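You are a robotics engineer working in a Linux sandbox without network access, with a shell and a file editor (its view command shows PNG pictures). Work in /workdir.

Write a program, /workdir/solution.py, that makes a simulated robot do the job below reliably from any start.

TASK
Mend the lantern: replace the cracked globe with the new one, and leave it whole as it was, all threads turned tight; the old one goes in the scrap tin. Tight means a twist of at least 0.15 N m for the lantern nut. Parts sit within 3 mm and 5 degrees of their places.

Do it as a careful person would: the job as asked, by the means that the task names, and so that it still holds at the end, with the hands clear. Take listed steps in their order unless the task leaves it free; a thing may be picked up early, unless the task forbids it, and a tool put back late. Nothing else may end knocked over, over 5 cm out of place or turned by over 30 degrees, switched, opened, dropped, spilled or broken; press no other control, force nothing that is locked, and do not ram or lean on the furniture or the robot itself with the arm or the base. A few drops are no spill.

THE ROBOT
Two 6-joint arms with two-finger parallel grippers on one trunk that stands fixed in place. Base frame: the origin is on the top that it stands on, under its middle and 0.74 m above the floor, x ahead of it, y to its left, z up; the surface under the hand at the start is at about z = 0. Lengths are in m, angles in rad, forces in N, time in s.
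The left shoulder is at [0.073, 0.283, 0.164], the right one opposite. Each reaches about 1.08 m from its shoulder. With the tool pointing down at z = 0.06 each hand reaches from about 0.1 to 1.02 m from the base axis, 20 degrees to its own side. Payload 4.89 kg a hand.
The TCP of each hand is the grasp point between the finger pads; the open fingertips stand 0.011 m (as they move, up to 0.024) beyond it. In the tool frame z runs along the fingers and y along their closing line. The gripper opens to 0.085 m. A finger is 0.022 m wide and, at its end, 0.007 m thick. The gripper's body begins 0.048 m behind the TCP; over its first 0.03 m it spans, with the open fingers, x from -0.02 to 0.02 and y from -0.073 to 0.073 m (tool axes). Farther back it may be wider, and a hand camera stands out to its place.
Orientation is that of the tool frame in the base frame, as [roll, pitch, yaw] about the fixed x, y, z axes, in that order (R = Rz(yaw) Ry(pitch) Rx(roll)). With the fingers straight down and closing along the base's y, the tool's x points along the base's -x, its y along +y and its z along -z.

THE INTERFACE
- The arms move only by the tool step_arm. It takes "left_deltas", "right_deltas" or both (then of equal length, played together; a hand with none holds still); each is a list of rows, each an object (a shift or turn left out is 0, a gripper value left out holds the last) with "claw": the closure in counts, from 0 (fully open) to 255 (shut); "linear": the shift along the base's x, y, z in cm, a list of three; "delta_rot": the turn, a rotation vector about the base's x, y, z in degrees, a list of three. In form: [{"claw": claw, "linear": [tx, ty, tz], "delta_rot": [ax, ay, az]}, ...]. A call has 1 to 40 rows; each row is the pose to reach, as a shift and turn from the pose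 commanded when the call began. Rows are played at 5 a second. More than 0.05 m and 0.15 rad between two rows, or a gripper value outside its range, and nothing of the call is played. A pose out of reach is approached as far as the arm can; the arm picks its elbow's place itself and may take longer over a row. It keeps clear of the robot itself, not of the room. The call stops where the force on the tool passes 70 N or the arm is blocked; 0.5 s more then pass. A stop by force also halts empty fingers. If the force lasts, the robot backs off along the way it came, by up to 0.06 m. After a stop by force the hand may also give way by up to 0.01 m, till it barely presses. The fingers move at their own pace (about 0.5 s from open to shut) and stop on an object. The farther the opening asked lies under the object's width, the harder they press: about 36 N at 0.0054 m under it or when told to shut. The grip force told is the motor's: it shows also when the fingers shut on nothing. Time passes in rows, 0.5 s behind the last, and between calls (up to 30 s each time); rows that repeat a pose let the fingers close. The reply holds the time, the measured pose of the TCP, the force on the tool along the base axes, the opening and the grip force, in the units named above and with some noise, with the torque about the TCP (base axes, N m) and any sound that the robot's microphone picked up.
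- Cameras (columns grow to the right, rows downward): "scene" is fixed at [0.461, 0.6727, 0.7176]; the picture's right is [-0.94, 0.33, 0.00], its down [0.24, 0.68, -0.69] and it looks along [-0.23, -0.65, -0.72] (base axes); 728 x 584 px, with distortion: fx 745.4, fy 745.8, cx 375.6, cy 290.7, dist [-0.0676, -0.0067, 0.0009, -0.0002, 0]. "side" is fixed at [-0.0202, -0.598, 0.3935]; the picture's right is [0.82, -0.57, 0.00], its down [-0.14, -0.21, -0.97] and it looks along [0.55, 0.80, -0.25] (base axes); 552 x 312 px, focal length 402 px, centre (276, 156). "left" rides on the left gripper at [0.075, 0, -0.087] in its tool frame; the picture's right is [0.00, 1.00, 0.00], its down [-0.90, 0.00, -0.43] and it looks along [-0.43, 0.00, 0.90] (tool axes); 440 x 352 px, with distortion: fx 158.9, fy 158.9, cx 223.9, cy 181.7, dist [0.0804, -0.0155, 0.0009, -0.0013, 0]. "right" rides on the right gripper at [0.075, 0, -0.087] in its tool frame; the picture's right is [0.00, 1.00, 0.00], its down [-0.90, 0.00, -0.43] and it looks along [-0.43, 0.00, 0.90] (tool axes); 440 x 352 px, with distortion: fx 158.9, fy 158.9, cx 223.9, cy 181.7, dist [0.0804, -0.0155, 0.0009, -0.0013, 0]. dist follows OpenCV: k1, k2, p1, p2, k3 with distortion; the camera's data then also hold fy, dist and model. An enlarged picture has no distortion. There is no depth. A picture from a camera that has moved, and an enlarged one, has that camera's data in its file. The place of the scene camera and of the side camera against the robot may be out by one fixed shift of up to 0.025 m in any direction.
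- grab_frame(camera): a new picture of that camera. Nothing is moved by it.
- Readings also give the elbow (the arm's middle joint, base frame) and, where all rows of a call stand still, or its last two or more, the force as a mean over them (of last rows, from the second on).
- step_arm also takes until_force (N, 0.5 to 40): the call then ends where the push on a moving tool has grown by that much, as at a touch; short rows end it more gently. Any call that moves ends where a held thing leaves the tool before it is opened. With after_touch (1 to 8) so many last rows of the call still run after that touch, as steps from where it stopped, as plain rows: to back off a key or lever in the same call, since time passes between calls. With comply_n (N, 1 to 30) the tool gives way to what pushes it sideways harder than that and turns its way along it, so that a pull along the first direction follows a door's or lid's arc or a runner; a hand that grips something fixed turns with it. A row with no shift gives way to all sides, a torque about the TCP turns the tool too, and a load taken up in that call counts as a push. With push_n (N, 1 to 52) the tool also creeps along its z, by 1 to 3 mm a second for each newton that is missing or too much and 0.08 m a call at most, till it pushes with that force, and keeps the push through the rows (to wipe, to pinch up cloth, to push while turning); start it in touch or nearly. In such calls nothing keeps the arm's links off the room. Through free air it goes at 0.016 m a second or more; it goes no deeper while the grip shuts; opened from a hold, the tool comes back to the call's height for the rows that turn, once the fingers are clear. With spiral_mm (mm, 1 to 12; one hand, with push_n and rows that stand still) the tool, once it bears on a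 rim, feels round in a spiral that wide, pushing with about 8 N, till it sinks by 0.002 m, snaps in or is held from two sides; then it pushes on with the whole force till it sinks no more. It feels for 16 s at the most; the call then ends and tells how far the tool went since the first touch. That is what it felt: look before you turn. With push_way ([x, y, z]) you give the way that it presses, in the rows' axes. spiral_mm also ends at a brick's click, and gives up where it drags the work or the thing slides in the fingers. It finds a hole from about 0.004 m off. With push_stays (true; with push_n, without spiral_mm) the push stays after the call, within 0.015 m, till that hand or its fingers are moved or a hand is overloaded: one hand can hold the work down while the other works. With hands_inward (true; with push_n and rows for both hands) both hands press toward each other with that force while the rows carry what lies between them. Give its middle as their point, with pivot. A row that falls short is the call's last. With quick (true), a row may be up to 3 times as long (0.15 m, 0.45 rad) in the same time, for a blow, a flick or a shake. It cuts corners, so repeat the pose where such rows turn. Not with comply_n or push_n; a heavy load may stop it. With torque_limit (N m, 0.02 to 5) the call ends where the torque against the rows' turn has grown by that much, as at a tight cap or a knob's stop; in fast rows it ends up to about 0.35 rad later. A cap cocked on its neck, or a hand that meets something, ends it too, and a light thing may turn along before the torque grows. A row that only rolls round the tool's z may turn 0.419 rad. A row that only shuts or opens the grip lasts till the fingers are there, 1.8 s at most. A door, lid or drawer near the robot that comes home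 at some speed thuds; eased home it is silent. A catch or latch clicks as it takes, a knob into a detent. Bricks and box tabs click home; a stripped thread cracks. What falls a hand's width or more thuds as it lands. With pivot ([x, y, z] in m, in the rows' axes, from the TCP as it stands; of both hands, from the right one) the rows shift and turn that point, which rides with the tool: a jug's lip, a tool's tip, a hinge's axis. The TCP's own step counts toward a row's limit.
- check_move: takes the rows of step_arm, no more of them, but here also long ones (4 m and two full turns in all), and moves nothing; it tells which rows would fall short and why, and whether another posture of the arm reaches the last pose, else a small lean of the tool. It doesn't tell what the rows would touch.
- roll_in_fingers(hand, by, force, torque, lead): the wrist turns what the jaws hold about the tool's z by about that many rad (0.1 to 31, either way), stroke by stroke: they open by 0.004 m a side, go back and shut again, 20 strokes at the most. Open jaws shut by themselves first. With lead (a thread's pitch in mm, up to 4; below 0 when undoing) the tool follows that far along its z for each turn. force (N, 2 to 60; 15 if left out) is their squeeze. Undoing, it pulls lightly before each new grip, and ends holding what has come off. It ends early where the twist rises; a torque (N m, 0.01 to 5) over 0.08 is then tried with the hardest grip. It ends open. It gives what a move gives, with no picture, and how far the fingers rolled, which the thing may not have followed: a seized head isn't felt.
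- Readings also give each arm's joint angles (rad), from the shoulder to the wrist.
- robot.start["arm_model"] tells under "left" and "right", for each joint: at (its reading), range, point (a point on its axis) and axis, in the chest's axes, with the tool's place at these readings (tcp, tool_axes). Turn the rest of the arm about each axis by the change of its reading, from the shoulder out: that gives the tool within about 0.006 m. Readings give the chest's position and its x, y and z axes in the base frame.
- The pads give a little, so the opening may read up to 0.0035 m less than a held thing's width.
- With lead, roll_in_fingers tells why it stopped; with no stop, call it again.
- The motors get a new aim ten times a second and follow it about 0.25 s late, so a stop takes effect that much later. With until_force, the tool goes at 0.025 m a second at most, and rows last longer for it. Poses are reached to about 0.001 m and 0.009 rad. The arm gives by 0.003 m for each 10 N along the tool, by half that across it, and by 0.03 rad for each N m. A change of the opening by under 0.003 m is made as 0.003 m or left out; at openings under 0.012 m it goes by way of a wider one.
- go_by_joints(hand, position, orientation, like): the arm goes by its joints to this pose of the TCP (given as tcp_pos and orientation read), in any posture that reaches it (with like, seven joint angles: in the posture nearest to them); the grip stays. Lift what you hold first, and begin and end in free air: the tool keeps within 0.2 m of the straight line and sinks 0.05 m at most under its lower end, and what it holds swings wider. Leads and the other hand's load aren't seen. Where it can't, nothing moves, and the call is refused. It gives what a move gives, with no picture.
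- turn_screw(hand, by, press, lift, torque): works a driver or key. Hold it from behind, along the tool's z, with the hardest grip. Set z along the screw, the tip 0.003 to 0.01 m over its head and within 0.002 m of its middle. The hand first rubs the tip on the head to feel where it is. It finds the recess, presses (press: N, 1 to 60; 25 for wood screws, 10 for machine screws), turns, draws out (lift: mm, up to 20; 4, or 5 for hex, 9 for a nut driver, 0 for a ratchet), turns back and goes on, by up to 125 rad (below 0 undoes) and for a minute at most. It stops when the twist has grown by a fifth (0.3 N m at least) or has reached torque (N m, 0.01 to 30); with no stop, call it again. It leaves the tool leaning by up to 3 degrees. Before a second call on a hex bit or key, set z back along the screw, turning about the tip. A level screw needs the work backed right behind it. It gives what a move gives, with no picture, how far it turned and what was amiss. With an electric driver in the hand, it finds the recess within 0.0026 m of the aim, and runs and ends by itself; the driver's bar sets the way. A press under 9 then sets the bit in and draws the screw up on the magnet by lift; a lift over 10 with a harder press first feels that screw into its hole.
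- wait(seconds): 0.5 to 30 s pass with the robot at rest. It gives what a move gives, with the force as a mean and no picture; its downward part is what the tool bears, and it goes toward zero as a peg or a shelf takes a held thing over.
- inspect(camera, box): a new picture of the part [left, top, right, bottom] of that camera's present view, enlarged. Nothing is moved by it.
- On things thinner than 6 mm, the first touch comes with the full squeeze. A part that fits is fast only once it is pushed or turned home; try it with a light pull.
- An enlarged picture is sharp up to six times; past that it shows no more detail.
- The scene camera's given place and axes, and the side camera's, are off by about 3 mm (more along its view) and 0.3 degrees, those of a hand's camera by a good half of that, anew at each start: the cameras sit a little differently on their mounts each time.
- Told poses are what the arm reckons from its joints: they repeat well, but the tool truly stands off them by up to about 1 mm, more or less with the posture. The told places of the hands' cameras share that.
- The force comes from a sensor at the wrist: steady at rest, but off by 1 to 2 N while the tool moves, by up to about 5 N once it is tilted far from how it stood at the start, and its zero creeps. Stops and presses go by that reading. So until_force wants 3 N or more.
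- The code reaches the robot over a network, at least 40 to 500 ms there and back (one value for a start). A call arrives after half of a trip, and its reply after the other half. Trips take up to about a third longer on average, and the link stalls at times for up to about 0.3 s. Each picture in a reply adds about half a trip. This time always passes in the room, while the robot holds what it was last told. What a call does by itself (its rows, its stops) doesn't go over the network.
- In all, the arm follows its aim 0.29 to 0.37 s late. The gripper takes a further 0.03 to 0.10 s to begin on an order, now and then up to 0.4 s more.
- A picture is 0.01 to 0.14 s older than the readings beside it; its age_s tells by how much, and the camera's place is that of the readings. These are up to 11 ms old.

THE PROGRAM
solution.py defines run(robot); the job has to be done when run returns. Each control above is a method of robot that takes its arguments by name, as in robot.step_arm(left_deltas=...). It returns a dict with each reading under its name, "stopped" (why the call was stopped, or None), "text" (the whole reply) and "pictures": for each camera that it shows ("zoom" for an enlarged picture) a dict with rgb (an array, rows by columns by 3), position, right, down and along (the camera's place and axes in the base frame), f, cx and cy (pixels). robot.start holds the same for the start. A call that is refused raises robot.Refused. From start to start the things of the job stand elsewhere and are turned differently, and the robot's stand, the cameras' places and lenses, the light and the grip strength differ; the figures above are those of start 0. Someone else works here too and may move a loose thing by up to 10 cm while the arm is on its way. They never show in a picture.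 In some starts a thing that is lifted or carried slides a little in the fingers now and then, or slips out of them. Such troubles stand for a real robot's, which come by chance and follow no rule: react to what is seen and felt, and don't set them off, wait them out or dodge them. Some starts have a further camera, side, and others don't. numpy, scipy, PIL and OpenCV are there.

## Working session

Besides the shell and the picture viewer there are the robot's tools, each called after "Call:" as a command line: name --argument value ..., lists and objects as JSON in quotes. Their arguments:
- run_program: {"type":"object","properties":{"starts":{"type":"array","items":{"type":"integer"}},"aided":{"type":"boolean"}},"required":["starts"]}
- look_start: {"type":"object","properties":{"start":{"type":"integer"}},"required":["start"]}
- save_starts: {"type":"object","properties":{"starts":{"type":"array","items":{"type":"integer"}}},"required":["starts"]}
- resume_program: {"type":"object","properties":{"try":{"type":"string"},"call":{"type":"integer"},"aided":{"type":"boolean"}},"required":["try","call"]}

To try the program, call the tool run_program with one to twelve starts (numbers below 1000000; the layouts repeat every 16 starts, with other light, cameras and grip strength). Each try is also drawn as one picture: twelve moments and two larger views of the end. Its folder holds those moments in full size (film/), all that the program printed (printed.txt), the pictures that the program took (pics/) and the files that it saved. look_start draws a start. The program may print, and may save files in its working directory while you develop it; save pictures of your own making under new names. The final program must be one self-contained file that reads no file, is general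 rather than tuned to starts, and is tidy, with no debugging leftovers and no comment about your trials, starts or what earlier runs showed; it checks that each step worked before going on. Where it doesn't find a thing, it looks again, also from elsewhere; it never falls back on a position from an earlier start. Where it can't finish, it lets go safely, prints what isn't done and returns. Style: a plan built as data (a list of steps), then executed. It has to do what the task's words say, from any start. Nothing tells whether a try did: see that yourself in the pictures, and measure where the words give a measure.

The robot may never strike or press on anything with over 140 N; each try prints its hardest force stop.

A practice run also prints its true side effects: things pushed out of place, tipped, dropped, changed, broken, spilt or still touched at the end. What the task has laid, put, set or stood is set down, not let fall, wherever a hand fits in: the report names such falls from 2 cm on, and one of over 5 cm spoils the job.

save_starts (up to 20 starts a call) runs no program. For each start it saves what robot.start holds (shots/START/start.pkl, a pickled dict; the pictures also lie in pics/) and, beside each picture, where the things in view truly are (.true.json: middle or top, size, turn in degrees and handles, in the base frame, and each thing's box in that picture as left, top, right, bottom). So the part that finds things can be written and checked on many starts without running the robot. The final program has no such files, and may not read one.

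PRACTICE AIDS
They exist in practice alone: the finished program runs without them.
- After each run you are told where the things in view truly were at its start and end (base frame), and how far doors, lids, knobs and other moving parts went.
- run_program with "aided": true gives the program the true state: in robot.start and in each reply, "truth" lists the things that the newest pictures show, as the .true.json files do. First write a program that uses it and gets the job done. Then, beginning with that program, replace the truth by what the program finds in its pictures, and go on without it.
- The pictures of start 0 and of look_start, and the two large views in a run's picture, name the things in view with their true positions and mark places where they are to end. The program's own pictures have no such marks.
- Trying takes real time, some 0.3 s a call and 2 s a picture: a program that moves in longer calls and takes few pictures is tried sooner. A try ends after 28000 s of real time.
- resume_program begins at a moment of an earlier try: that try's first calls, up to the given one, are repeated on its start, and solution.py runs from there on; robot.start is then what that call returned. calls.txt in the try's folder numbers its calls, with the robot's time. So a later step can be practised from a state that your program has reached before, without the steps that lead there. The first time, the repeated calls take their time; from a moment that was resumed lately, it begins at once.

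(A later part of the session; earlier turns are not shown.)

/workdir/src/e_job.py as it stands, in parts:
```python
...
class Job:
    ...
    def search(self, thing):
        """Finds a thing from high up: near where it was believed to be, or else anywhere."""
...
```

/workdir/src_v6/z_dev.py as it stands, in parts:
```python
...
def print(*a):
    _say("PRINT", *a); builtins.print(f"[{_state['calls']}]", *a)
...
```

Call:
run_program --starts '[205,206,207,208,209,210]'

```text
start 205: the program ran to its end; ended at 1040 s after 444 calls; force stops 0; side effects: none; picture: runs/029_start205/film.png
truly, at the start (base frame, m): lantern tank middle [0.336, 0.108, 0.086], turned -55.0 degrees; globe middle [0.372, 0.265, 0.057], turned -75.0 degrees; lantern hood middle [0.336, 0.108, 0.17], turned -55.0 degrees; lantern nut middle [0.309, 0.148, 0.155], turned -55.0 degrees; lantern nut middle [0.363, 0.069, 0.155], turned -55.0 degrees; cracked globe middle [0.336, 0.108, 0.097], turned -55.0 degrees; scrap tin top [0.368, -0.105, 0.016], turned -92.0 degrees; lantern leaflet middle [0.65, 0.148, 0.133], turned -84.0 degrees; left sixth garden window middle [0.88, -0.069, 0.229], turned to 0.0 degrees (shut 0.0, open 70.0); scrap tin middle [0.368, -0.105, 0.025], turned -92.0 degrees; lantern work board middle [0.357, 0.106, 0.006], turned -92.0 degrees
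truly, at the end (base frame, m): lantern tank middle [0.335, 0.11, 0.086], turned -56.0 degrees; globe middle [0.336, 0.11, 0.097], turned -86.0 degrees; lantern hood middle [0.336, 0.109, 0.169], turned -56.0 degrees; lantern nut middle [0.309, 0.15, 0.155], turned 64.0 degrees; lantern nut middle [0.362, 0.07, 0.155], turned -141.0 degrees; cracked globe middle [0.367, -0.105, 0.061], turned -45.0 degrees; scrap tin top [0.368, -0.105, 0.016], turned -92.0 degrees; left sixth garden window middle [0.88, -0.069, 0.229], turned to 0.0 degrees (shut 0.0, open 70.0); scrap tin middle [0.368, -0.105, 0.025], turned -92.0 degrees; right sixth garden window middle [0.88, -0.582, 0.229], turned to 0.0 degrees (shut 0.0, open 70.0); lantern leaflet middle [0.65, 0.148, 0.133], turned -84.0 degrees
truly, parts that move: left sixth garden window turns from 0 (shut) to 70 (open) degrees: 0 at the start, 0 to 0 on the way, 0 at the end; right sixth garden window turns from 0 (shut) to 70 (open) degrees: 0 at the start, 0 to 0 on the way, 0 at the end
The first nut took a twist of 0.28 N m.
The second nut took a twist of 0.25 N m.
The lantern is mended.

start 206: the program ran to its end; ended at 1011 s after 446 calls; force stops 0; side effects: none; picture: runs/029_start206/film.png
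truly, at the start (base frame, m): lantern tank middle [0.345, -0.027, 0.086], turned -72.0 degrees; globe middle [0.308, 0.161, 0.057], turned 56.0 degrees; lantern hood middle [0.345, -0.027, 0.17], turned -72.0 degrees; lantern nut middle [0.331, 0.019, 0.155], turned -72.0 degrees; lantern nut middle [0.36, -0.072, 0.155], turned -72.0 degrees; cracked globe middle [0.345, -0.027, 0.097], turned -72.0 degrees; scrap tin top [0.333, -0.202, 0.016], turned -86.0 degrees; lantern leaflet middle [0.58, -0.113, 0.133], turned -85.0 degrees; right fifth garden window middle [0.83, 0.368, 0.229], turned to 0.0 degrees (shut 0.0, open 70.0); left sixth garden window middle [0.83, -0.218, 0.229], turned to 0.0 degrees (shut 0.0, open 70.0); scrap tin middle [0.333, -0.202, 0.025], turned -86.0 degrees; lantern work board middle [0.297, 0.006, 0.006], turned -86.0 degrees
truly, at the end (base frame, m): lantern tank middle [0.346, -0.026, 0.086], turned -72.0 degrees; globe middle [0.345, -0.026, 0.097], turned 13.0 degrees; lantern hood middle [0.346, -0.026, 0.169], turned -72.0 degrees; lantern nut middle [0.331, 0.02, 0.155], turned 13.0 degrees; lantern nut middle [0.36, -0.072, 0.155], turned -65.0 degrees; cracked globe middle [0.335, -0.202, 0.061], turned -45.0 degrees; scrap tin top [0.333, -0.202, 0.016], turned -86.0 degrees; lantern leaflet middle [0.58, -0.113, 0.133], turned -85.0 degrees; scrap tin middle [0.333, -0.202, 0.025], turned -86.0 degrees; left sixth garden window middle [0.83, -0.218, 0.229], turned to 0.0 degrees (shut 0.0, open 70.0)
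truly, parts that move: right fifth garden window turns from 0 (shut) to 70 (open) degrees: 0 at the start, 0 to 0 on the way, 0 at the end; left sixth garden window turns from 0 (shut) to 70 (open) degrees: 0 at the start, 0 to 0 on the way, 0 at the end
The first nut took a twist of 0.29 N m.
The second nut took a twist of 0.29 N m.
The lantern is mended.

start 207: the program ran to its end; ended at 1158 s after 460 calls; force stops 0; side effects: none; picture: runs/029_start207/film.png
truly, at the start (base frame, m): lantern tank middle [0.234, 0.197, 0.086], turned -86.0 degrees; globe middle [0.267, 0.328, 0.057], turned -169.0 degrees; lantern hood middle [0.234, 0.197, 0.17], turned -86.0 degrees; lantern nut middle [0.231, 0.245, 0.155], turned -86.0 degrees; lantern nut middle [0.238, 0.149, 0.155], turned -86.0 degrees; cracked globe middle [0.234, 0.197, 0.097], turned -86.0 degrees; scrap tin top [0.274, -0.037, 0.016], turned -92.0 degrees; left sixth garden window middle [0.78, -0.018, 0.229], turned to 0.0 degrees (shut 0.0, open 70.0); right fifth garden window middle [0.78, 0.568, 0.229], turned to 0.0 degrees (shut 0.0, open 70.0); lantern leaflet middle [0.564, 0.191, 0.133], turned -90.0 degrees; scrap tin middle [0.274, -0.037, 0.025], turned -92.0 degrees
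truly, at the end (base frame, m): lantern tank middle [0.225, 0.198, 0.086], turned -97.0 degrees; globe middle [0.225, 0.198, 0.097], turned 139.0 degrees; lantern hood middle [0.226, 0.198, 0.169], turned -97.0 degrees; lantern nut middle [0.231, 0.246, 0.155], turned -47.0 degrees; lantern nut middle [0.219, 0.151, 0.155], turned -67.0 degrees; cracked globe middle [0.273, -0.037, 0.061], turned -45.0 degrees; scrap tin top [0.274, -0.037, 0.016], turned -92.0 degrees; right sixth garden window middle [0.78, -0.532, 0.229], turned to 0.0 degrees (shut 0.0, open 70.0); left sixth garden window middle [0.78, -0.018, 0.229], turned to 0.0 degrees (shut 0.0, open 70.0); scrap tin middle [0.274, -0.037, 0.025], turned -92.0 degrees; lantern leaflet middle [0.564, 0.191, 0.133], turned -90.0 degrees
truly, parts that move: left sixth garden window turns from 0 (shut) to 70 (open) degrees: 0 at the start, 0 to 0 on the way, 0 at the end; right fifth garden window turns from 0 (shut) to 70 (open) degrees: 0 at the start, 0 to 0 on the way, 0 at the end; right sixth garden window turns from 0 (shut) to 70 (open) degrees: 0 at the start, 0 to 0 on the way, 0 at the end
The first nut took a twist of 0.25 N m.
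The second nut took a twist of 0.26 N m.
The lantern is mended.

start 208: the program ran to its end; ended at 1015 s after 446 calls; force stops 0; side effects: none; picture: runs/029_start208/film.png
truly, at the start (base frame, m): lantern tank middle [0.344, 0.1, 0.086], turned -87.0 degrees; globe middle [0.353, 0.223, 0.057], turned -146.0 degrees; lantern hood middle [0.344, 0.1, 0.17], turned -87.0 degrees; lantern nut middle [0.341, 0.148, 0.155], turned -87.0 degrees; lantern nut middle [0.347, 0.052, 0.155], turned -87.0 degrees; cracked globe middle [0.344, 0.1, 0.097], turned -87.0 degrees; scrap tin top [0.331, -0.097, 0.016], turned -89.0 degrees; lantern leaflet middle [0.586, 0.045, 0.133], turned -94.0 degrees; right fifth garden window middle [0.83, 0.468, 0.229], turned to 0.0 degrees (shut 0.0, open 70.0); left sixth garden window middle [0.83, -0.119, 0.229], turned to 0.0 degrees (shut 0.0, open 70.0); scrap tin middle [0.331, -0.097, 0.025], turned -89.0 degrees
truly, at the end (base frame, m): lantern tank middle [0.343, 0.101, 0.086], turned -87.0 degrees; globe middle [0.343, 0.101, 0.097], turned 168.0 degrees; lantern hood middle [0.344, 0.101, 0.169], turned -87.0 degrees; lantern nut middle [0.341, 0.149, 0.155], turned -65.0 degrees; lantern nut middle [0.346, 0.053, 0.155], turned -58.0 degrees; cracked globe middle [0.33, -0.096, 0.061], turned -45.0 degrees; scrap tin top [0.331, -0.097, 0.016], turned -89.0 degrees; left sixth garden window middle [0.83, -0.119, 0.229], turned to 0.0 degrees (shut 0.0, open 70.0); lantern leaflet middle [0.586, 0.045, 0.133], turned -94.0 degrees; scrap tin middle [0.331, -0.097, 0.025], turned -89.0 degrees; right sixth garden window middle [0.83, -0.632, 0.229], turned to 0.0 degrees (shut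 0.0, open 70.0)
truly, parts that move: right fifth garden window turns from 0 (shut) to 70 (open) degrees: 0 at the start, 0 to 0 on the way, 0 at the end; left sixth garden window turns from 0 (shut) to 70 (open) degrees: 0 at the start, 0 to 0 on the way, 0 at the end; right sixth garden window turns from 0 (shut) to 70 (open) degrees: 0 at the start, 0 to 0 on the way, 0 at the end
The first nut took a twist of 0.24 N m.
The second nut took a twist of 0.26 N m.
The lantern is mended.

start 209: the program ran to its end; ended at 974 s after 475 calls; force stops 0; side effects: none; picture: runs/029_start209/film.png
truly, at the start (base frame, m): lantern tank middle [0.373, -0.008, 0.086], turned -110.0 degrees; globe middle [0.404, 0.181, 0.057], turned -8.0 degrees; lantern hood middle [0.373, -0.008, 0.17], turned -110.0 degrees; lantern nut middle [0.389, 0.037, 0.155], turned -110.0 degrees; lantern nut middle [0.357, -0.054, 0.155], turned -110.0 degrees; cracked globe middle [0.373, -0.008, 0.097], turned -110.0 degrees; scrap tin top [0.358, -0.173, 0.016], turned -93.0 degrees; lantern leaflet middle [0.655, -0.049, 0.133], turned -87.0 degrees; left sixth garden window middle [0.88, -0.169, 0.229], turned to 0.0 degrees (shut 0.0, open 70.0); scrap tin middle [0.358, -0.173, 0.025], turned -93.0 degrees; lantern work board middle [0.35, 0.038, 0.006], turned -93.0 degrees; right fifth garden window middle [0.88, 0.418, 0.229], turned to 0.0 degrees (shut 0.0, open 70.0)
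truly, at the end (base frame, m): lantern tank middle [0.374, -0.008, 0.086], turned -110.0 degrees; globe middle [0.374, -0.008, 0.097], turned -72.0 degrees; lantern hood middle [0.375, -0.008, 0.169], turned -110.0 degrees; lantern nut middle [0.39, 0.037, 0.155], turned -74.0 degrees; lantern nut middle [0.357, -0.053, 0.155], turned -79.0 degrees; cracked globe middle [0.357, -0.173, 0.061], turned -45.0 degrees; scrap tin top [0.358, -0.173, 0.016], turned -93.0 degrees; lantern leaflet middle [0.655, -0.049, 0.133], turned -87.0 degrees; scrap tin middle [0.358, -0.173, 0.025], turned -93.0 degrees; left sixth garden window middle [0.88, -0.169, 0.229], turned to 0.0 degrees (shut 0.0, open 70.0)
truly, parts that move: left sixth garden window turns from 0 (shut) to 70 (open) degrees: 0 at the start, 0 to 0 on the way, 0 at the end; right fifth garden window turns from 0 (shut) to 70 (open) degrees: 0 at the start, 0 to 0 on the way, 0 at the end
Trying to put the hood aside: stopped in row 11 (left hand): the held thing left the tool.
Trying to set the first nut on its rod: stopped in row 6 (left hand): the held thing left the tool.
The first nut took a twist of 0.24 N m.
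The second nut took a twist of 0.33 N m.
The lantern is mended.

start 210: the program ran to its end; ended at 999 s after 431 calls; force stops 0; side effects: none; picture: runs/029_start210/film.png
truly, at the start (base frame, m): lantern tank middle [0.341, 0.049, 0.086], turned -119.0 degrees; globe middle [0.391, 0.186, 0.057], turned 105.0 degrees; lantern hood middle [0.341, 0.049, 0.17], turned -119.0 degrees; lantern nut middle [0.364, 0.091, 0.155], turned -119.0 degrees; lantern nut middle [0.317, 0.007, 0.155], turned -119.0 degrees; cracked globe middle [0.341, 0.049, 0.097], turned -119.0 degrees; scrap tin top [0.321, -0.147, 0.016], turned -92.0 degrees; lantern leaflet middle [0.599, 0.096, 0.133], turned -91.0 degrees; left sixth garden window middle [0.83, -0.119, 0.229], turned to 0.0 degrees (shut 0.0, open 70.0); right fifth garden window middle [0.83, 0.468, 0.229], turned to 0.0 degrees (shut 0.0, open 70.0); scrap tin middle [0.321, -0.147, 0.025], turned -92.0 degrees
truly, at the end (base frame, m): lantern tank middle [0.341, 0.048, 0.086], turned -119.0 degrees; globe middle [0.341, 0.048, 0.097], turned 29.0 degrees; lantern hood middle [0.341, 0.048, 0.169], turned -120.0 degrees; lantern nut middle [0.364, 0.09, 0.155], turned -91.0 degrees; lantern nut middle [0.317, 0.006, 0.155], turned 110.0 degrees; cracked globe middle [0.317, -0.15, 0.061], turned -45.0 degrees; scrap tin top [0.321, -0.148, 0.016], turned -92.0 degrees; scrap tin middle [0.321, -0.148, 0.025], turned -92.0 degrees; right sixth garden window middle [0.83, -0.632, 0.229], turned to 0.0 degrees (shut 0.0, open 70.0); left sixth garden window middle [0.83, -0.119, 0.229], turned to 0.0 degrees (shut 0.0, open 70.0)
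truly, parts that move: left sixth garden window turns from 0 (shut) to 70 (open) degrees: 0 at the start, 0 to 0 on the way, 0 at the end; right fifth garden window turns from 0 (shut) to 70 (open) degrees: 0 at the start, 0 to 0 on the way, 0 at the end; right sixth garden window turns from 0 (shut) to 70 (open) degrees: 0 at the start, 0 to 0 on the way, 0 at the end
The first nut took a twist of 0.26 N m.
The second nut took a twist of 0.24 N m.
The lantern is mended.
```

```bash
cd /workdir && tail -130 runs/029_start207/calls.txt | cut -c1-150 | awk '{print}' | head -135
```

```text
331 869.9 s inspect
332 870.7 s inspect
333 872.5 s step_arm
334 873.0 s inspect
335 875.6 s step_arm
336 877.2 s step_arm
337 878.7 s step_arm
338 879.1 s inspect
339 881.2 s step_arm
340 884.3 s step_arm
341 884.7 s inspect
342 886.5 s step_arm
343 889.6 s step_arm
344 890.0 s inspect
345 891.9 s step_arm
346 904.3 s step_arm
347 904.8 s inspect
348 917.2 s step_arm
349 917.8 s inspect
350 919.6 s step_arm
351 931.7 s step_arm
352 932.2 s inspect
353 944.4 s step_arm
354 944.8 s inspect
355 946.7 s step_arm
356 958.8 s step_arm
357 959.2 s inspect
358 971.7 s step_arm
359 972.1 s inspect
360 973.9 s step_arm
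361 984.2 s step_arm
362 985.9 s step_arm
363 986.4 s inspect
364 989.2 s step_arm
365 991.4 s step_arm
366 991.9 s inspect
367 994.0 s step_arm
368 995.6 s step_arm
369 996.1 s inspect
370 998.2 s step_arm
371 1001.2 s step_arm
372 1001.9 s inspect
373 1003.6 s step_arm
374 1006.0 s step_arm
375 1006.5 s inspect
376 1008.4 s step_arm
377 1010.0 s step_arm
378 1011.7 s step_arm
379 1013.6 s step_arm
380 1015.3 s step_arm
381 1016.9 s step_arm
382 1018.6 s step_arm
383 1020.3 s step_arm
384 1022.0 s step_arm
385 1023.7 s step_arm
386 1025.4 s step_arm
387 1027.2 s step_arm
388 1028.8 s step_arm
389 1030.5 s step_arm
390 1032.2 s step_arm
391 1033.9 s step_arm
392 1035.7 s step_arm
393 1037.5 s step_arm
394 1038.0 s inspect
395 1040.8 s step_arm
396 1041.3 s inspect
397 1043.9 s step_arm
398 1045.7 s step_arm
399 1047.2 s step_arm
400 1047.7 s inspect
401 1049.5 s step_arm
402 1052.6 s step_arm
403 1053.1 s inspect
404 1054.9 s step_arm
405 1057.0 s step_arm
406 1057.5 s inspect
407 1059.3 s step_arm
408 1061.0 s step_arm
409 1062.8 s step_arm
410 1064.4 s step_arm
411 1066.2 s step_arm
412 1067.9 s step_arm
413 1069.6 s step_arm
414 1071.3 s step_arm
415 1073.0 s step_arm
416 1074.7 s step_arm
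417 1076.4 s step_arm
418 1078.2 s step_arm
419 1079.8 s step_arm
420 1081.5 s step_arm
421 1083.2 s step_arm
422 1084.8 s step_arm
423 1086.5 s step_arm
424 1088.2 s step_arm
425 1089.8 s step_arm
426 1091.6 s step_arm
427 1093.3 s step_arm
428 1095.1 s step_arm
429 1096.7 s step_arm
430 1098.4 s step_arm
431 1100.2 s step_arm
432 1101.9 s step_arm
433 1103.6 s step_arm
434 1105.3 s step_arm
435 1107.1 s step_arm
436 1108.8 s step_arm
437 1110.6 s step_arm
438 1112.3 s step_arm
439 1114.0 s step_arm
440 1115.7 s step_arm
441 1117.5 s step_arm
442 1119.3 s step_arm
443 1120.9 s step_arm
444 1122.6 s step_arm
445 1124.3 s step_arm
446 1126.0 s step_arm
447 1127.8 s step_arm
448 1129.4 s step_arm
449 1131.2 s step_arm
450 1131.7 s inspect
451 1134.5 s step_arm
452 1139.2 s step_arm
453 1139.7 s inspect
454 1143.8 s step_arm
455 1144.3 s inspect
456 1147.0 s step_arm
457 1147.5 s inspect
458 1151.2 s step_arm
459 1151.8 s inspect
460 1157.3 s step_arm
```

View /workdir/runs/029_start207/film.png

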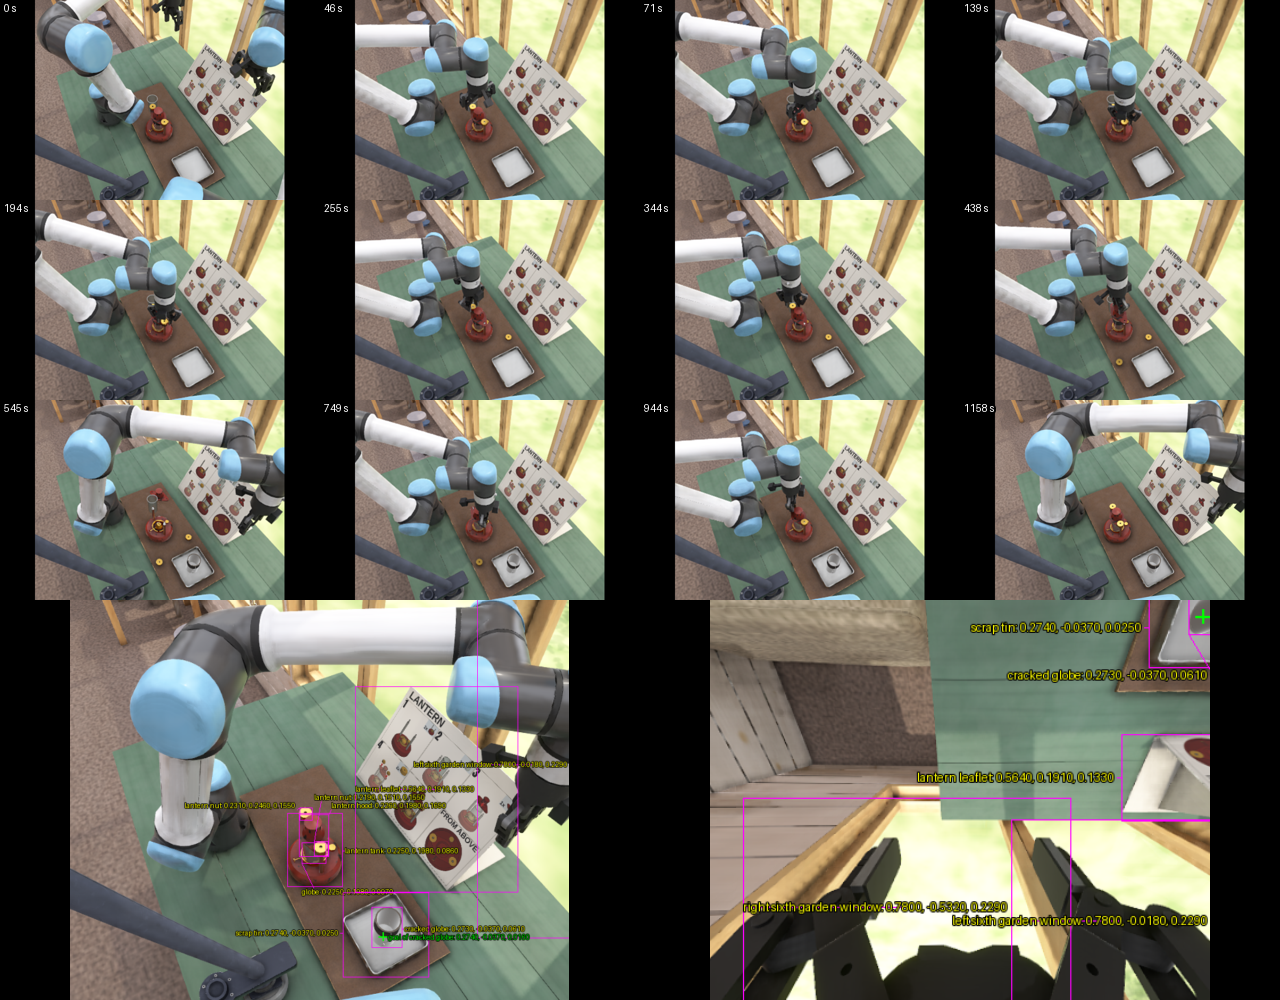

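```bash
cd /workdir && cat > solution.py <<'EOF'
def run(robot):
    r = robot.start
    def show(tag, r):
        print(tag, r["left_moment"], r["left_wrist_force"], r["left_grip_width"], r["left_gripper_force"], round(r["left_orientation"][2]*57.3,1),
              [(t["name"][-4:], t["centre"][:2], t["yaw"]) for t in r.get("truth") or [] if t["name"] in ("lantern tank", "lantern nut") and "yaw" in t])
    show("start", r)
    r = robot.step_arm(left_deltas=[{"claw": 255}] * 2); show("grip", r)
    for k in range(42):
        r = robot.step_arm(left_deltas=[{"delta_rot": [0, 0, -1.5]}] * 3); show(k, r)
EOF
```

```text
(no output)
```

Call:
resume_program --try "029_start207" --call 407 --aided true

```text
start 207: the program ran to its end; ended at 1133 s after 43 calls; force stops 0; side effects: lantern nut1 is still touched; picture: runs/030_start207/film.png
truly, at the start (base frame, m): lantern tank middle [0.234, 0.197, 0.086], turned -86.0 degrees; globe middle [0.267, 0.328, 0.057], turned -169.0 degrees; lantern hood middle [0.234, 0.197, 0.17], turned -86.0 degrees; lantern nut middle [0.231, 0.245, 0.155], turned -86.0 degrees; lantern nut middle [0.238, 0.149, 0.155], turned -86.0 degrees; cracked globe middle [0.234, 0.197, 0.097], turned -86.0 degrees; scrap tin top [0.274, -0.037, 0.016], turned -92.0 degrees; left sixth garden window middle [0.78, -0.018, 0.229], turned to 0.0 degrees (shut 0.0, open 70.0); right fifth garden window middle [0.78, 0.568, 0.229], turned to 0.0 degrees (shut 0.0, open 70.0); lantern leaflet middle [0.564, 0.191, 0.133], turned -90.0 degrees; scrap tin middle [0.274, -0.037, 0.025], turned -92.0 degrees
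truly, at the end (base frame, m): lantern tank middle [0.224, 0.198, 0.086], turned -99.0 degrees; globe middle [0.224, 0.198, 0.097], turned 137.0 degrees; lantern hood middle [0.225, 0.198, 0.17], turned -99.0 degrees; lantern nut middle [0.231, 0.245, 0.155], turned -50.0 degrees; lantern nut middle [0.216, 0.151, 0.156], turned -69.0 degrees; cracked globe middle [0.273, -0.037, 0.061], turned -45.0 degrees; scrap tin top [0.274, -0.037, 0.016], turned -92.0 degrees; lantern work board middle [0.26, 0.174, 0.006], turned -92.0 degrees; scrap tin middle [0.274, -0.037, 0.025], turned -92.0 degrees; right sixth garden window middle [0.78, -0.532, 0.229], turned to 0.0 degrees (shut 0.0, open 70.0); lantern leaflet middle [0.564, 0.191, 0.133], turned -90.0 degrees
truly, parts that move: left sixth garden window turns from 0 (shut) to 70 (open) degrees: 0 at the start, 0 to 0 on the way, 0 at the end; right fifth garden window turns from 0 (shut) to 70 (open) degrees: 0 at the start, 0 to 0 on the way, 0 at the end; right sixth garden window turns from 0 (shut) to 70 (open) degrees: 0 at the start, 0 to 0 on the way, 0 at the end
-0.27, -0.39, 0.12] [-3.7, 1.5, 3.5] 0.0269 41.3 83.4 [('tank', [0.234, 0.198], -86.0), (' nut', [0.231, 0.246], -29.0), (' nut', [0.237, 0.15], -57.0)]
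27 [-0.28, -0.32, 0.15] [-2.6, 2.3, 2.3] 0.0269 41.8 82.0 [('tank', [0.234, 0.198], -87.0), (' nut', [0.231, 0.246], -30.0), (' nut', [0.237, 0.15], -57.0)]
28 [-0.15, 0.03, 0.14] [-0.1, 1.2, 0.4] 0.0269 41.3 80.2 [('tank', [0.234, 0.198], -87.0), (' nut', [0.231, 0.246], -32.0), (' nut', [0.237, 0.15], -57.0)]
29 [-0.04, 0.28, 0.17] [0.9, 0.0, 0.5] 0.0269 42.0 78.9 [('tank', [0.234, 0.198], -87.0), (' nut', [0.231, 0.246], -33.0), (' nut', [0.236, 0.15], -57.0)]
30 [-0.11, 0.04, 0.23] [1.4, -0.9, 0.9] 0.0269 41.6 77.3 [('tank', [0.234, 0.198], -87.0), (' nut', [0.231, 0.246], -34.0), (' nut', [0.236, 0.15], -57.0)]
31 [-0.17, -0.15, 0.17] [-0.8, 0.5, 0.8] 0.0269 42.2 75.9 [('tank', [0.233, 0.198], -88.0), (' nut', [0.232, 0.246], -35.0), (' nut', [0.235, 0.15], -58.0)]
32 [-0.2, -0.03, 0.3] [-0.5, -0.5, 1.6] 0.0269 41.3 74.3 [('tank', [0.232, 0.198], -89.0), (' nut', [0.232, 0.246], -37.0), (' nut', [0.233, 0.15], -59.0)]
33 [-0.17, -0.1, 0.15] [1.8, -3.1, 0.1] 0.0269 42.1 73.0 [('tank', [0.231, 0.197], -90.0), (' nut', [0.231, 0.245], -38.0), (' nut', [0.231, 0.149], -60.0)]
34 [-0.23, 0.03, 0.05] [-1.7, -3.9, 0.3] 0.0269 41.6 71.0 [('tank', [0.229, 0.197], -92.0), (' nut', [0.231, 0.245], -40.0), (' nut', [0.227, 0.149], -62.0)]
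35 [-0.03, 0.1, 0.13] [-1.0, -1.0, 0.4] 0.0269 41.7 69.7 [('tank', [0.228, 0.198], -93.0), (' nut', [0.231, 0.246], -42.0), (' nut', [0.225, 0.15], -63.0)]
36 [-0.18, -0.02, 0.29] [1.3, 0.7, -0.1] 0.0269 42.4 68.3 [('tank', [0.228, 0.198], -94.0), (' nut', [0.231, 0.246], -43.0), (' nut', [0.225, 0.15], -64.0)]
37 [0.0, 0.1, 0.25] [1.6, -0.1, 0.7] 0.0269 41.9 67.1 [('tank', [0.228, 0.198], -94.0), (' nut', [0.231, 0.246], -44.0), (' nut', [0.225, 0.15], -64.0)]
38 [-0.2, -0.17, 0.15] [-1.0, -2.2, 0.3] 0.0269 42.1 65.2 [('tank', [0.227, 0.197], -96.0), (' nut', [0.231, 0.245], -46.0), (' nut', [0.222, 0.15], -66.0)]
39 [-0.23, -0.06, 0.11] [-1.6, -4.9, 0.5] 0.0269 41.6 63.7 [('tank', [0.225, 0.197], -97.0), (' nut', [0.231, 0.245], -47.0), (' nut', [0.219, 0.15], -67.0)]
40 [-0.07, 0.11, 0.05] [-0.2, -1.2, 0.1] 0.0269 41.7 62.3 [('tank', [0.224, 0.198], -98.0), (' nut', [0.231, 0.246], -49.0), (' nut', [0.217, 0.151], -68.0)]
41 [-0.15, 0.0, 0.29] [1.6, -0.9, 0.0] 0.0269 41.9 60.8 [('tank', [0.224, 0.198], -99.0), (' nut', [0.231, 0.245], -50.0), (' nut', [0.216, 0.151], -69.0)]
```

```bash
cd /workdir && cp final_028.py solution.py
```

```text
(no output)
```

```bash
cd /workdir && cat runs/030_start207/printed.txt | sed "s/('tank', //; s/(' nut', //g" | cut -c1-170; grep -h "twist 0" -B22 runs/02[0-7]*/log.txt | grep -c . ; for d in runs/02[0-37]_*; do awk -v d=$d '/STEP tighten/{n=0} / arm 3 /{n++; m=m" "$(NF-4)} /   twist /{print d, n, $NF, m; n=0; m=""} /STEP/{m=""}' $d/log.txt; done | cut -c1-220
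```

```text
start [-0.18, -0.07, -0.01] [-0.4, 1.1, 0.6] 0.0378 0.2 123.6 [[0.234, 0.198], -86.0), [0.231, 0.246], -5.0), [0.237, 0.15], -56.0)]
grip [-0.16, -0.09, -0.01] [0.2, 1.8, 1.1] 0.0289 41.7 123.6 [[0.234, 0.198], -86.0), [0.231, 0.246], -5.0), [0.237, 0.15], -56.0)]
0 [-0.14, -0.14, 0.01] [-1.0, 1.0, 0.5] 0.0289 41.8 122.0 [[0.234, 0.198], -86.0), [0.231, 0.246], -6.0), [0.237, 0.15], -56.0)]
1 [-0.17, -0.12, 0.01] [-0.8, 1.1, 0.6] 0.0289 42.4 120.4 [[0.234, 0.198], -86.0), [0.231, 0.246], -8.0), [0.237, 0.15], -56.0)]
2 [-0.14, -0.13, 0.02] [-1.0, 0.8, 0.4] 0.0289 41.9 118.9 [[0.234, 0.198], -86.0), [0.231, 0.246], -9.0), [0.237, 0.15], -56.0)]
3 [-0.19, -0.12, 0.04] [-0.9, 1.2, 0.4] 0.0289 41.7 117.5 [[0.234, 0.198], -86.0), [0.231, 0.246], -11.0), [0.237, 0.15], -56.0)]
4 [-0.15, -0.17, 0.03] [-1.1, 0.8, 0.5] 0.0289 41.7 116.1 [[0.234, 0.198], -86.0), [0.231, 0.246], -12.0), [0.237, 0.15], -56.0)]
5 [-0.13, -0.2, 0.05] [-1.4, 0.6, 0.7] 0.0289 41.9 114.7 [[0.234, 0.198], -86.0), [0.231, 0.246], -13.0), [0.237, 0.15], -56.0)]
6 [-0.16, -0.2, 0.07] [-1.4, 0.7, 0.6] 0.0289 41.8 113.2 [[0.234, 0.198], -86.0), [0.231, 0.246], -15.0), [0.237, 0.15], -56.0)]
7 [-0.21, -0.17, 0.07] [-1.3, 1.2, 0.8] 0.0289 41.5 111.8 [[0.234, 0.198], -86.0), [0.231, 0.246], -16.0), [0.237, 0.15], -56.0)]
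8 [-0.17, -0.12, 0.1] [-0.9, 0.9, 0.7] 0.0289 41.7 110.1 [[0.234, 0.198], -86.0), [0.231, 0.246], -18.0), [0.237, 0.15], -56.0)]
9 [-0.19, -0.1, 0.09] [-0.6, 1.0, 0.6] 0.0289 42.1 108.7 [[0.234, 0.198], -86.0), [0.231, 0.246], -19.0), [0.237, 0.15], -56.0)]
10 [-0.19, -0.07, 0.13] [-0.6, 1.0, 0.4] 0.0289 41.9 107.4 [[0.234, 0.198], -86.0), [0.231, 0.246], -21.0), [0.237, 0.15], -56.0)]
11 [-0.22, -0.13, 0.12] [-1.1, 1.1, 0.6] 0.0289 41.9 105.7 [[0.234, 0.198], -86.0), [0.231, 0.246], -22.0), [0.237, 0.15], -56.0)]
12 [-0.15, -0.21, 0.19] [-1.6, 0.5, 0.8] 0.0289 41.6 104.3 [[0.234, 0.198], -86.0), [0.231, 0.246], -24.0), [0.237, 0.15], -56.0)]
13 [-0.2, -0.04, 0.17] [-1.0, 0.5, 0.8] 0.0289 42.3 102.9 [[0.234, 0.198], -86.0), [0.231, 0.246], -25.0), [0.237, 0.15], -56.0)]
14 [-0.09, -0.17, 0.14] [-0.8, 0.4, 0.9] 0.0289 41.6 101.1 [[0.234, 0.198], -86.0), [0.231, 0.246], -26.0), [0.237, 0.15], -56.0)]
15 [-0.15, -0.15, 0.15] [-1.8, 0.6, 0.8] 0.0285 41.8 99.8 [[0.234, 0.198], -86.0), [0.231, 0.246], -26.0), [0.237, 0.15], -56.0)]
16 [-0.15, -0.16, 0.09] [-0.7, 0.8, 0.9] 0.0285 42.1 98.2 [[0.234, 0.198], -86.0), [0.231, 0.246], -26.0), [0.237, 0.15], -56.0)]
17 [-0.25, -0.11, 0.07] [-0.9, 1.4, 0.9] 0.0285 41.5 96.8 [[0.234, 0.198], -86.0), [0.231, 0.246], -26.0), [0.237, 0.15], -56.0)]
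18 [-0.21, -0.08, 0.07] [-0.8, 1.2, 0.5] 0.0281 41.8 95.3 [[0.234, 0.198], -86.0), [0.231, 0.246], -26.0), [0.237, 0.15], -56.0)]
19 [-0.17, -0.13, 0.03] [-1.1, 1.0, 0.5] 0.0281 41.3 93.5 [[0.234, 0.198], -86.0), [0.231, 0.246], -26.0), [0.237, 0.15], -56.0)]
20 [-0.16, -0.14, -0.03] [-0.9, 0.9, 0.3] 0.0277 41.5 91.9 [[0.234, 0.198], -86.0), [0.231, 0.246], -26.0), [0.237, 0.15], -56.0)]
21 [-0.16, -0.08, -0.08] [-0.7, 1.0, 0.7] 0.0273 41.9 90.1 [[0.234, 0.198], -86.0), [0.231, 0.246], -26.0), [0.237, 0.15], -56.0)]
22 [-0.2, -0.08, -0.1] [-0.6, 1.1, 1.0] 0.0273 42.2 89.0 [[0.234, 0.198], -86.0), [0.231, 0.246], -26.0), [0.237, 0.15], -56.0)]
23 [-0.24, -0.11, 0.12] [-1.3, 1.2, 1.0] 0.0269 41.7 87.6 [[0.234, 0.198], -86.0), [0.231, 0.246], -26.0), [0.237, 0.15], -56.0)]
24 [-0.08, -0.14, 0.14] [-1.3, 0.9, 0.8] 0.0269 41.6 86.4 [[0.234, 0.198], -86.0), [0.231, 0.246], -27.0), [0.237, 0.15], -56.0)]
25 [-0.22, -0.15, 0.25] [-1.7, 0.9, 0.7] 0.0269 42.2 84.7 [[0.234, 0.198], -86.0), [0.231, 0.246], -28.0), [0.237, 0.15], -56.0)]
26 [-0.27, -0.39, 0.12] [-3.7, 1.5, 3.5] 0.0269 41.3 83.4 [[0.234, 0.198], -86.0), [0.231, 0.246], -29.0), [0.237, 0.15], -57.0)]
27 [-0.28, -0.32, 0.15] [-2.6, 2.3, 2.3] 0.0269 41.8 82.0 [[0.234, 0.198], -87.0), [0.231, 0.246], -30.0), [0.237, 0.15], -57.0)]
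28 [-0.15, 0.03, 0.14] [-0.1, 1.2, 0.4] 0.0269 41.3 80.2 [[0.234, 0.198], -87.0), [0.231, 0.246], -32.0), [0.237, 0.15], -57.0)]
29 [-0.04, 0.28, 0.17] [0.9, 0.0, 0.5] 0.0269 42.0 78.9 [[0.234, 0.198], -87.0), [0.231, 0.246], -33.0), [0.236, 0.15], -57.0)]
30 [-0.11, 0.04, 0.23] [1.4, -0.9, 0.9] 0.0269 41.6 77.3 [[0.234, 0.198], -87.0), [0.231, 0.246], -34.0), [0.236, 0.15], -57.0)]
31 [-0.17, -0.15, 0.17] [-0.8, 0.5, 0.8] 0.0269 42.2 75.9 [[0.233, 0.198], -88.0), [0.232, 0.246], -35.0), [0.235, 0.15], -58.0)]
32 [-0.2, -0.03, 0.3] [-0.5, -0.5, 1.6] 0.0269 41.3 74.3 [[0.232, 0.198], -89.0), [0.232, 0.246], -37.0), [0.233, 0.15], -59.0)]
33 [-0.17, -0.1, 0.15] [1.8, -3.1, 0.1] 0.0269 42.1 73.0 [[0.231, 0.197], -90.0), [0.231, 0.245], -38.0), [0.231, 0.149], -60.0)]
34 [-0.23, 0.03, 0.05] [-1.7, -3.9, 0.3] 0.0269 41.6 71.0 [[0.229, 0.197], -92.0), [0.231, 0.245], -40.0), [0.227, 0.149], -62.0)]
35 [-0.03, 0.1, 0.13] [-1.0, -1.0, 0.4] 0.0269 41.7 69.7 [[0.228, 0.198], -93.0), [0.231, 0.246], -42.0), [0.225, 0.15], -63.0)]
36 [-0.18, -0.02, 0.29] [1.3, 0.7, -0.1] 0.0269 42.4 68.3 [[0.228, 0.198], -94.0), [0.231, 0.246], -43.0), [0.225, 0.15], -64.0)]
37 [0.0, 0.1, 0.25] [1.6, -0.1, 0.7] 0.0269 41.9 67.1 [[0.228, 0.198], -94.0), [0.231, 0.246], -44.0), [0.225, 0.15], -64.0)]
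38 [-0.2, -0.17, 0.15] [-1.0, -2.2, 0.3] 0.0269 42.1 65.2 [[0.227, 0.197], -96.0), [0.231, 0.245], -46.0), [0.222, 0.15], -66.0)]
39 [-0.23, -0.06, 0.11] [-1.6, -4.9, 0.5] 0.0269 41.6 63.7 [[0.225, 0.197], -97.0), [0.231, 0.245], -47.0), [0.219, 0.15], -67.0)]
40 [-0.07, 0.11, 0.05] [-0.2, -1.2, 0.1] 0.0269 41.7 62.3 [[0.224, 0.198], -98.0), [0.231, 0.246], -49.0), [0.217, 0.151], -68.0)]
41 [-0.15, 0.0, 0.29] [1.6, -0.9, 0.0] 0.0269 41.9 60.8 [[0.224, 0.198], -99.0), [0.231, 0.245], -50.0), [0.216, 0.151], -69.0)]
1007
runs/020_start100 18 0.2400  0.01 0.25 0.21 0.16 0.16 0.12 0.09 0.08 0.08 0.03 0.0 -0.03 -0.05 -0.13 -0.15 -0.1 0.13 0.26
runs/020_start100 6 0.2500  0.02 0.01 -0.17 -0.09 0.13 0.28
runs/020_start102 10 0.3100  0.0 0.07 0.08 0.05 0.02 -0.07 -0.08 0.02 0.19 0.31
runs/020_start102 27 0.2400  -0.01 0.03 0.06 0.06 0.07 0.08 0.11 0.09 0.12 0.02 0.18 0.05 0.21 0.13 0.17 0.18 0.13 0.13 0.06 0.02 0.01 0.01 -0.13 -0.07 0.08 0.13 0.24
runs/020_start103 2 0.2800  0.0 0.29
runs/020_start103 8 0.3600  -0.01 -0.07 -0.12 -0.13 -0.06 0.13 0.23 0.37
runs/020_start104 4 0.2600  0.14 0.2 0.22 0.25
runs/020_start104 17 0.3700  -0.01 0.0 0.23 0.19 0.11 0.15 0.12 0.11 0.05 0.03 -0.03 -0.06 -0.14 -0.11 0.06 0.21 0.37
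runs/020_start105 15 0.2400  0.01 0.05 0.06 0.07 0.07 0.08 0.09 0.13 0.11 0.1 0.18 0.18 0.18 0.16 0.25
runs/020_start105 9 0.2400  0.01 0.01 0.02 -0.01 -0.01 -0.08 -0.1 0.1 0.24
runs/021_start0 2 0.2500  0.02 0.25
runs/021_start0 4 0.2700  0.01 0.02 0.22 0.28
runs/021_start2 18 0.2800  -0.02 0.02 -0.01 0.05 0.04 0.03 0.06 0.05 0.05 0.09 0.1 0.1 0.1 0.12 0.18 0.16 0.21 0.26
runs/021_start2 17 0.2400  -0.01 0.16 0.19 0.13 0.12 0.1 0.05 0.04 0.01 0.0 -0.04 -0.06 -0.1 -0.16 -0.16 0.05 0.22
runs/021_start3 17 0.2700  0.02 0.17 0.09 0.08 0.07 0.06 0.02 -0.01 -0.02 -0.06 -0.12 -0.05 0.1 0.23 0.23 0.25 0.29
runs/021_start3 18 0.2400  0.03 0.03 0.17 0.15 0.13 0.11 0.09 0.03 0.02 -0.02 -0.02 -0.05 -0.12 -0.06 0.1 0.23 0.25 0.26
runs/021_start5 2 0.3100  0.05 0.31
runs/021_start5 33 0.2800  0.05 0.04 0.04 0.05 0.07 0.07 0.08 0.1 0.13 0.14 0.13 0.14 0.18 0.13 0.2 0.19 0.17 0.25 0.21 0.14 0.17 0.14 0.12 0.14 0.08 0.03 0.0 -0.05 -0.13 -0.1 0.1 0.21 0.31
runs/021_start6 17 0.2700  0.03 0.19 0.18 0.09 0.17 0.14 0.11 0.11 0.08 0.02 0.02 -0.01 -0.08 -0.07 0.09 0.19 0.28
runs/021_start6 5 0.2500  0.03 0.01 -0.01 0.14 0.26
runs/022_start10 2 0.2500  -0.01 0.24
runs/022_start10 7 0.2400  0.0 0.01 0.01 -0.09 -0.11 0.0 0.23
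runs/022_start12 18 0.2400  N', N', N', N', N', N', N', N', N', N', N', N', N', N', N', N', N', N',
runs/022_start12 3 0.3600  N', N', N',
runs/022_start2 2 0.2400  -0.01 0.22
runs/022_start2 4 0.2400  -0.02 -0.02 0.18 0.24
runs/022_start7 11 0.3200  0.03 0.17 0.12 0.07 0.09 -0.03 -0.06 -0.08 0.02 0.2 0.32
runs/022_start7 10 0.2500  0.01 0.0 0.15 0.2 0.13 0.16 0.12 0.17 0.18 0.26
runs/022_start9 31 0.2600  0.04 0.05 0.05 0.06 0.08 0.04 0.1 0.11 0.05 0.04 0.09 0.13 0.16 0.19 0.2 0.17 0.11 0.07 0.04 0.07 0.04 0.03 -0.07 -0.04 -0.1 -0.1 0.11 0.2 0.24 0.2 0.28
runs/022_start9 18 0.2600  0.02 0.22 0.2 0.18 0.08 0.14 0.07 0.09 0.03 0.04 -0.02 -0.02 -0.03 -0.1 -0.09 0.09 0.2 0.28
runs/023_start12 15 0.2600  -0.05 -0.07 0.04 0.08 0.08 0.09 0.13 0.11 0.16 0.17 0.16 0.21 0.18 0.19 0.27
runs/023_start12 20 0.2400  0.03 0.03 0.1 0.17 0.15 0.15 0.13 0.05 0.06 0.07 0.02 0.01 -0.05 -0.05 0.09 0.14 0.26 0.2 0.24 0.27
runs/023_start13 3 0.2600  0.02 0.15 0.27
runs/023_start13 19 0.2400  0.01 0.03 0.05 0.06 0.05 0.05 0.06 0.03 0.06 0.07 0.1 0.11 0.12 0.03 0.05 0.2 0.18 0.14 0.26
runs/023_start4 17 0.2700  -0.01 0.14 0.13 0.12 0.08 0.05 0.01 0.0 -0.04 -0.1 -0.05 0.11 0.16 0.19 0.2 0.22 0.26
runs/023_start4 29 0.2500  -0.01 0.03 0.01 0.01 0.02 0.05 -0.02 0.01 0.07 0.03 0.02 0.11 0.11 0.11 0.08 0.06 0.03 0.02 -0.02 -0.09 -0.1 -0.04 0.14 0.15 0.14 0.17 0.2 0.2 0.25
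runs/023_start8 11 0.2400  0.04 0.04 0.06 0.1 0.08 0.09 0.1 0.14 0.14 0.16 0.19
runs/023_start8 3 0.2900  -0.01 0.21 0.27
runs/027_start6 4 0.2500  0.02 0.13 0.2 0.26
runs/027_start6 7 0.2400  0.02 0.13 0.1 0.09 0.09 0.17 0.24
```

```bash
cd /workdir && awk '/STEP tighten the first/{p=1} p' runs/023_start8/log.txt | grep " arm " | head -24 | cut -c1-130; cat > t_twist.py <<'EOF'
import re,glob,numpy as np
seqs=[]; free=[]
for f in sorted(glob.glob('runs/0[12]*/log.txt')):
    on=False; cur=[]; idle=[]
    for l in open(f):
        if 'STEP' in l: on='tighten' in l; cur=[]; idle=[]
        m=re.search(r' arm (\d+) .*Mz (\S+) w (\S+) g (\S+)',l)
        if on and m:
            if float(m[4])>6:
                if m[1]=='3': cur.append(float(m[2]))
            elif not cur: idle.append(float(m[2]))
        if on and '  twist ' in l and cur:
            seqs.append((f.split('/')[1],idle,cur)); cur=[]; idle=[]
print(len(seqs))
last=np.array([i[-1] for _,i,_ in seqs if len(i)>3]); avg=np.array([np.mean(i[-4:]) for _,i,_ in seqs if len(i)>3])
print('idle last sd',last.std().round(3),'mean of 4 sd',avg.std().round(3),'max',abs(last).max(),abs(avg).max().round(3))
print('within-run sd',np.mean([np.std(i[-4:],ddof=1) for _,i,_ in seqs if len(i)>3]).round(3))
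ex=np.array([np.maximum(np.array(c)-np.mean(i[-4:])-0.15,0).sum() for _,i,c in seqs if i])
print('summed excess at the old stop',np.percentile(ex,[0,10,25,50,75,90,100]).round(2))
EOF
python3 t_twist.py
```

```text
[ 443 1045.3]    arm 7  [0.4009, 0.0966, 0.2551] yaw -102.9  F [0.2, 0.4, 0.3] Mz -0.03 w 0.0383 g 0.2  
[ 444 1047.4]    arm 6  [0.3587, -0.0204, 0.2798] yaw -110.1  F [0.6, 0.5, 0.2] Mz -0.03 w 0.0383 g 0.0  
[ 446 1049.6]    arm 4  [0.3687, 0.0068, 0.2328] yaw -110.0  F [0.7, -0.4, 0.0] Mz -0.03 w 0.0383 g 0.0  
[ 447 1050.9]    arm 2  [0.3687, 0.0068, 0.2328] yaw -110.0  F [0.9, -0.3, 0.0] Mz -0.02 w 0.0383 g 0.1  
[ 449 1052.7]    arm 2  [0.3686, 0.0067, 0.2233] yaw -115.9  F [0.1, -0.4, 0.5] Mz -0.03 w 0.0383 g 0.0  
[ 450 1055.8]    arm 11 {'until_force': 4.0} [0.3689, 0.0064, 0.1782] yaw -115.9  F [0.7, 0.4, 1.0] Mz -0.02 w 0.0383 g 0.0  
[ 452 1057.5]    arm 2  [0.3689, 0.0064, 0.1783] yaw -115.9  F [0.3, 0.2, 0.7] Mz -0.02 w 0.0383 g 0.2  
[ 453 1059.8]    arm 7  [0.3686, 0.0064, 0.178] yaw -80.0  F [-0.1, -0.4, -0.3] Mz -0.06 w 0.0383 g 0.1  
[ 455 1061.6]    arm 2  [0.3686, 0.0064, 0.178] yaw -80.1  F [-0.1, 0.1, -0.1] Mz -0.05 w 0.0383 g 0.0  
[ 456 1063.1]    arm 2  [0.3685, 0.0062, 0.1782] yaw -80.1  F [0.5, -0.2, 0.5] Mz -0.04 w 0.0287 g 43.8  
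[ 457 1064.6]    arm 3  [0.3685, 0.0061, 0.1781] yaw -81.5  F [0.7, -0.3, 0.3] Mz 0.04 w 0.0287 g 43.5  
[ 458 1066.1]    arm 3  [0.3684, 0.0062, 0.1781] yaw -82.9  F [0.7, -3.8, 0.8] Mz 0.04 w 0.0287 g 43.9  
[ 459 1067.6]    arm 3  [0.3684, 0.0063, 0.1781] yaw -84.2  F [0.6, 0.1, 0.1] Mz 0.06 w 0.0287 g 43.8  
[ 460 1069.1]    arm 3  [0.3684, 0.0062, 0.1781] yaw -86.0  F [0.4, 0.1, 0.5] Mz 0.1 w 0.0287 g 44.1  
[ 461 1070.6]    arm 3  [0.3684, 0.0063, 0.1781] yaw -87.4  F [-0.2, 0.2, 0.5] Mz 0.08 w 0.0287 g 43.7  
[ 462 1072.1]    arm 3  [0.3685, 0.0064, 0.1781] yaw -88.7  F [0.4, 0.0, 0.0] Mz 0.09 w 0.0287 g 43.6  
[ 463 1073.6]    arm 3  [0.3685, 0.0064, 0.1781] yaw -90.4  F [0.9, -0.5, -0.2] Mz 0.1 w 0.0287 g 43.7  
[ 464 1075.1]    arm 3  [0.3685, 0.0064, 0.1781] yaw -91.6  F [0.6, -0.6, 0.4] Mz 0.14 w 0.0287 g 44.2  
[ 465 1076.6]    arm 3  [0.3684, 0.0064, 0.1781] yaw -93.2  F [0.6, 0.4, 0.1] Mz 0.14 w 0.0287 g 43.5  
[ 466 1078.1]    arm 3  [0.3684, 0.0064, 0.1781] yaw -94.6  F [0.4, 0.0, 0.6] Mz 0.16 w 0.0287 g 43.7  
[ 467 1079.6]    arm 3  [0.3684, 0.0064, 0.1781] yaw -96.3  F [0.2, -0.1, 0.1] Mz 0.19 w 0.0287 g 43.7  
[ 468 1081.1]    arm 2  [0.3684, 0.0064, 0.1781] yaw -96.5  F [0.3, 0.1, 0.1] Mz -0.01 w 0.0377 g 0.2  
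[ 470 1083.9]    arm 7  [0.3592, -0.0183, 0.2801] yaw -110.4  F [0.1, 1.0, 0.4] Mz -0.05 w 0.0377 g 0.0  
[ 472 1086.4]    arm 6  [0.4018, 0.0971, 0.2551] yaw -110.4  F [0.4, -0.6, 0.2] Mz -0.03 w 0.0377 g 0.1  
60
idle last sd 0.016 mean of 4 sd 0.015 max 0.05 0.048
within-run sd 0.007
summed excess at the old stop [0.09 0.11 0.14 0.2  0.23 0.28 0.41]
```

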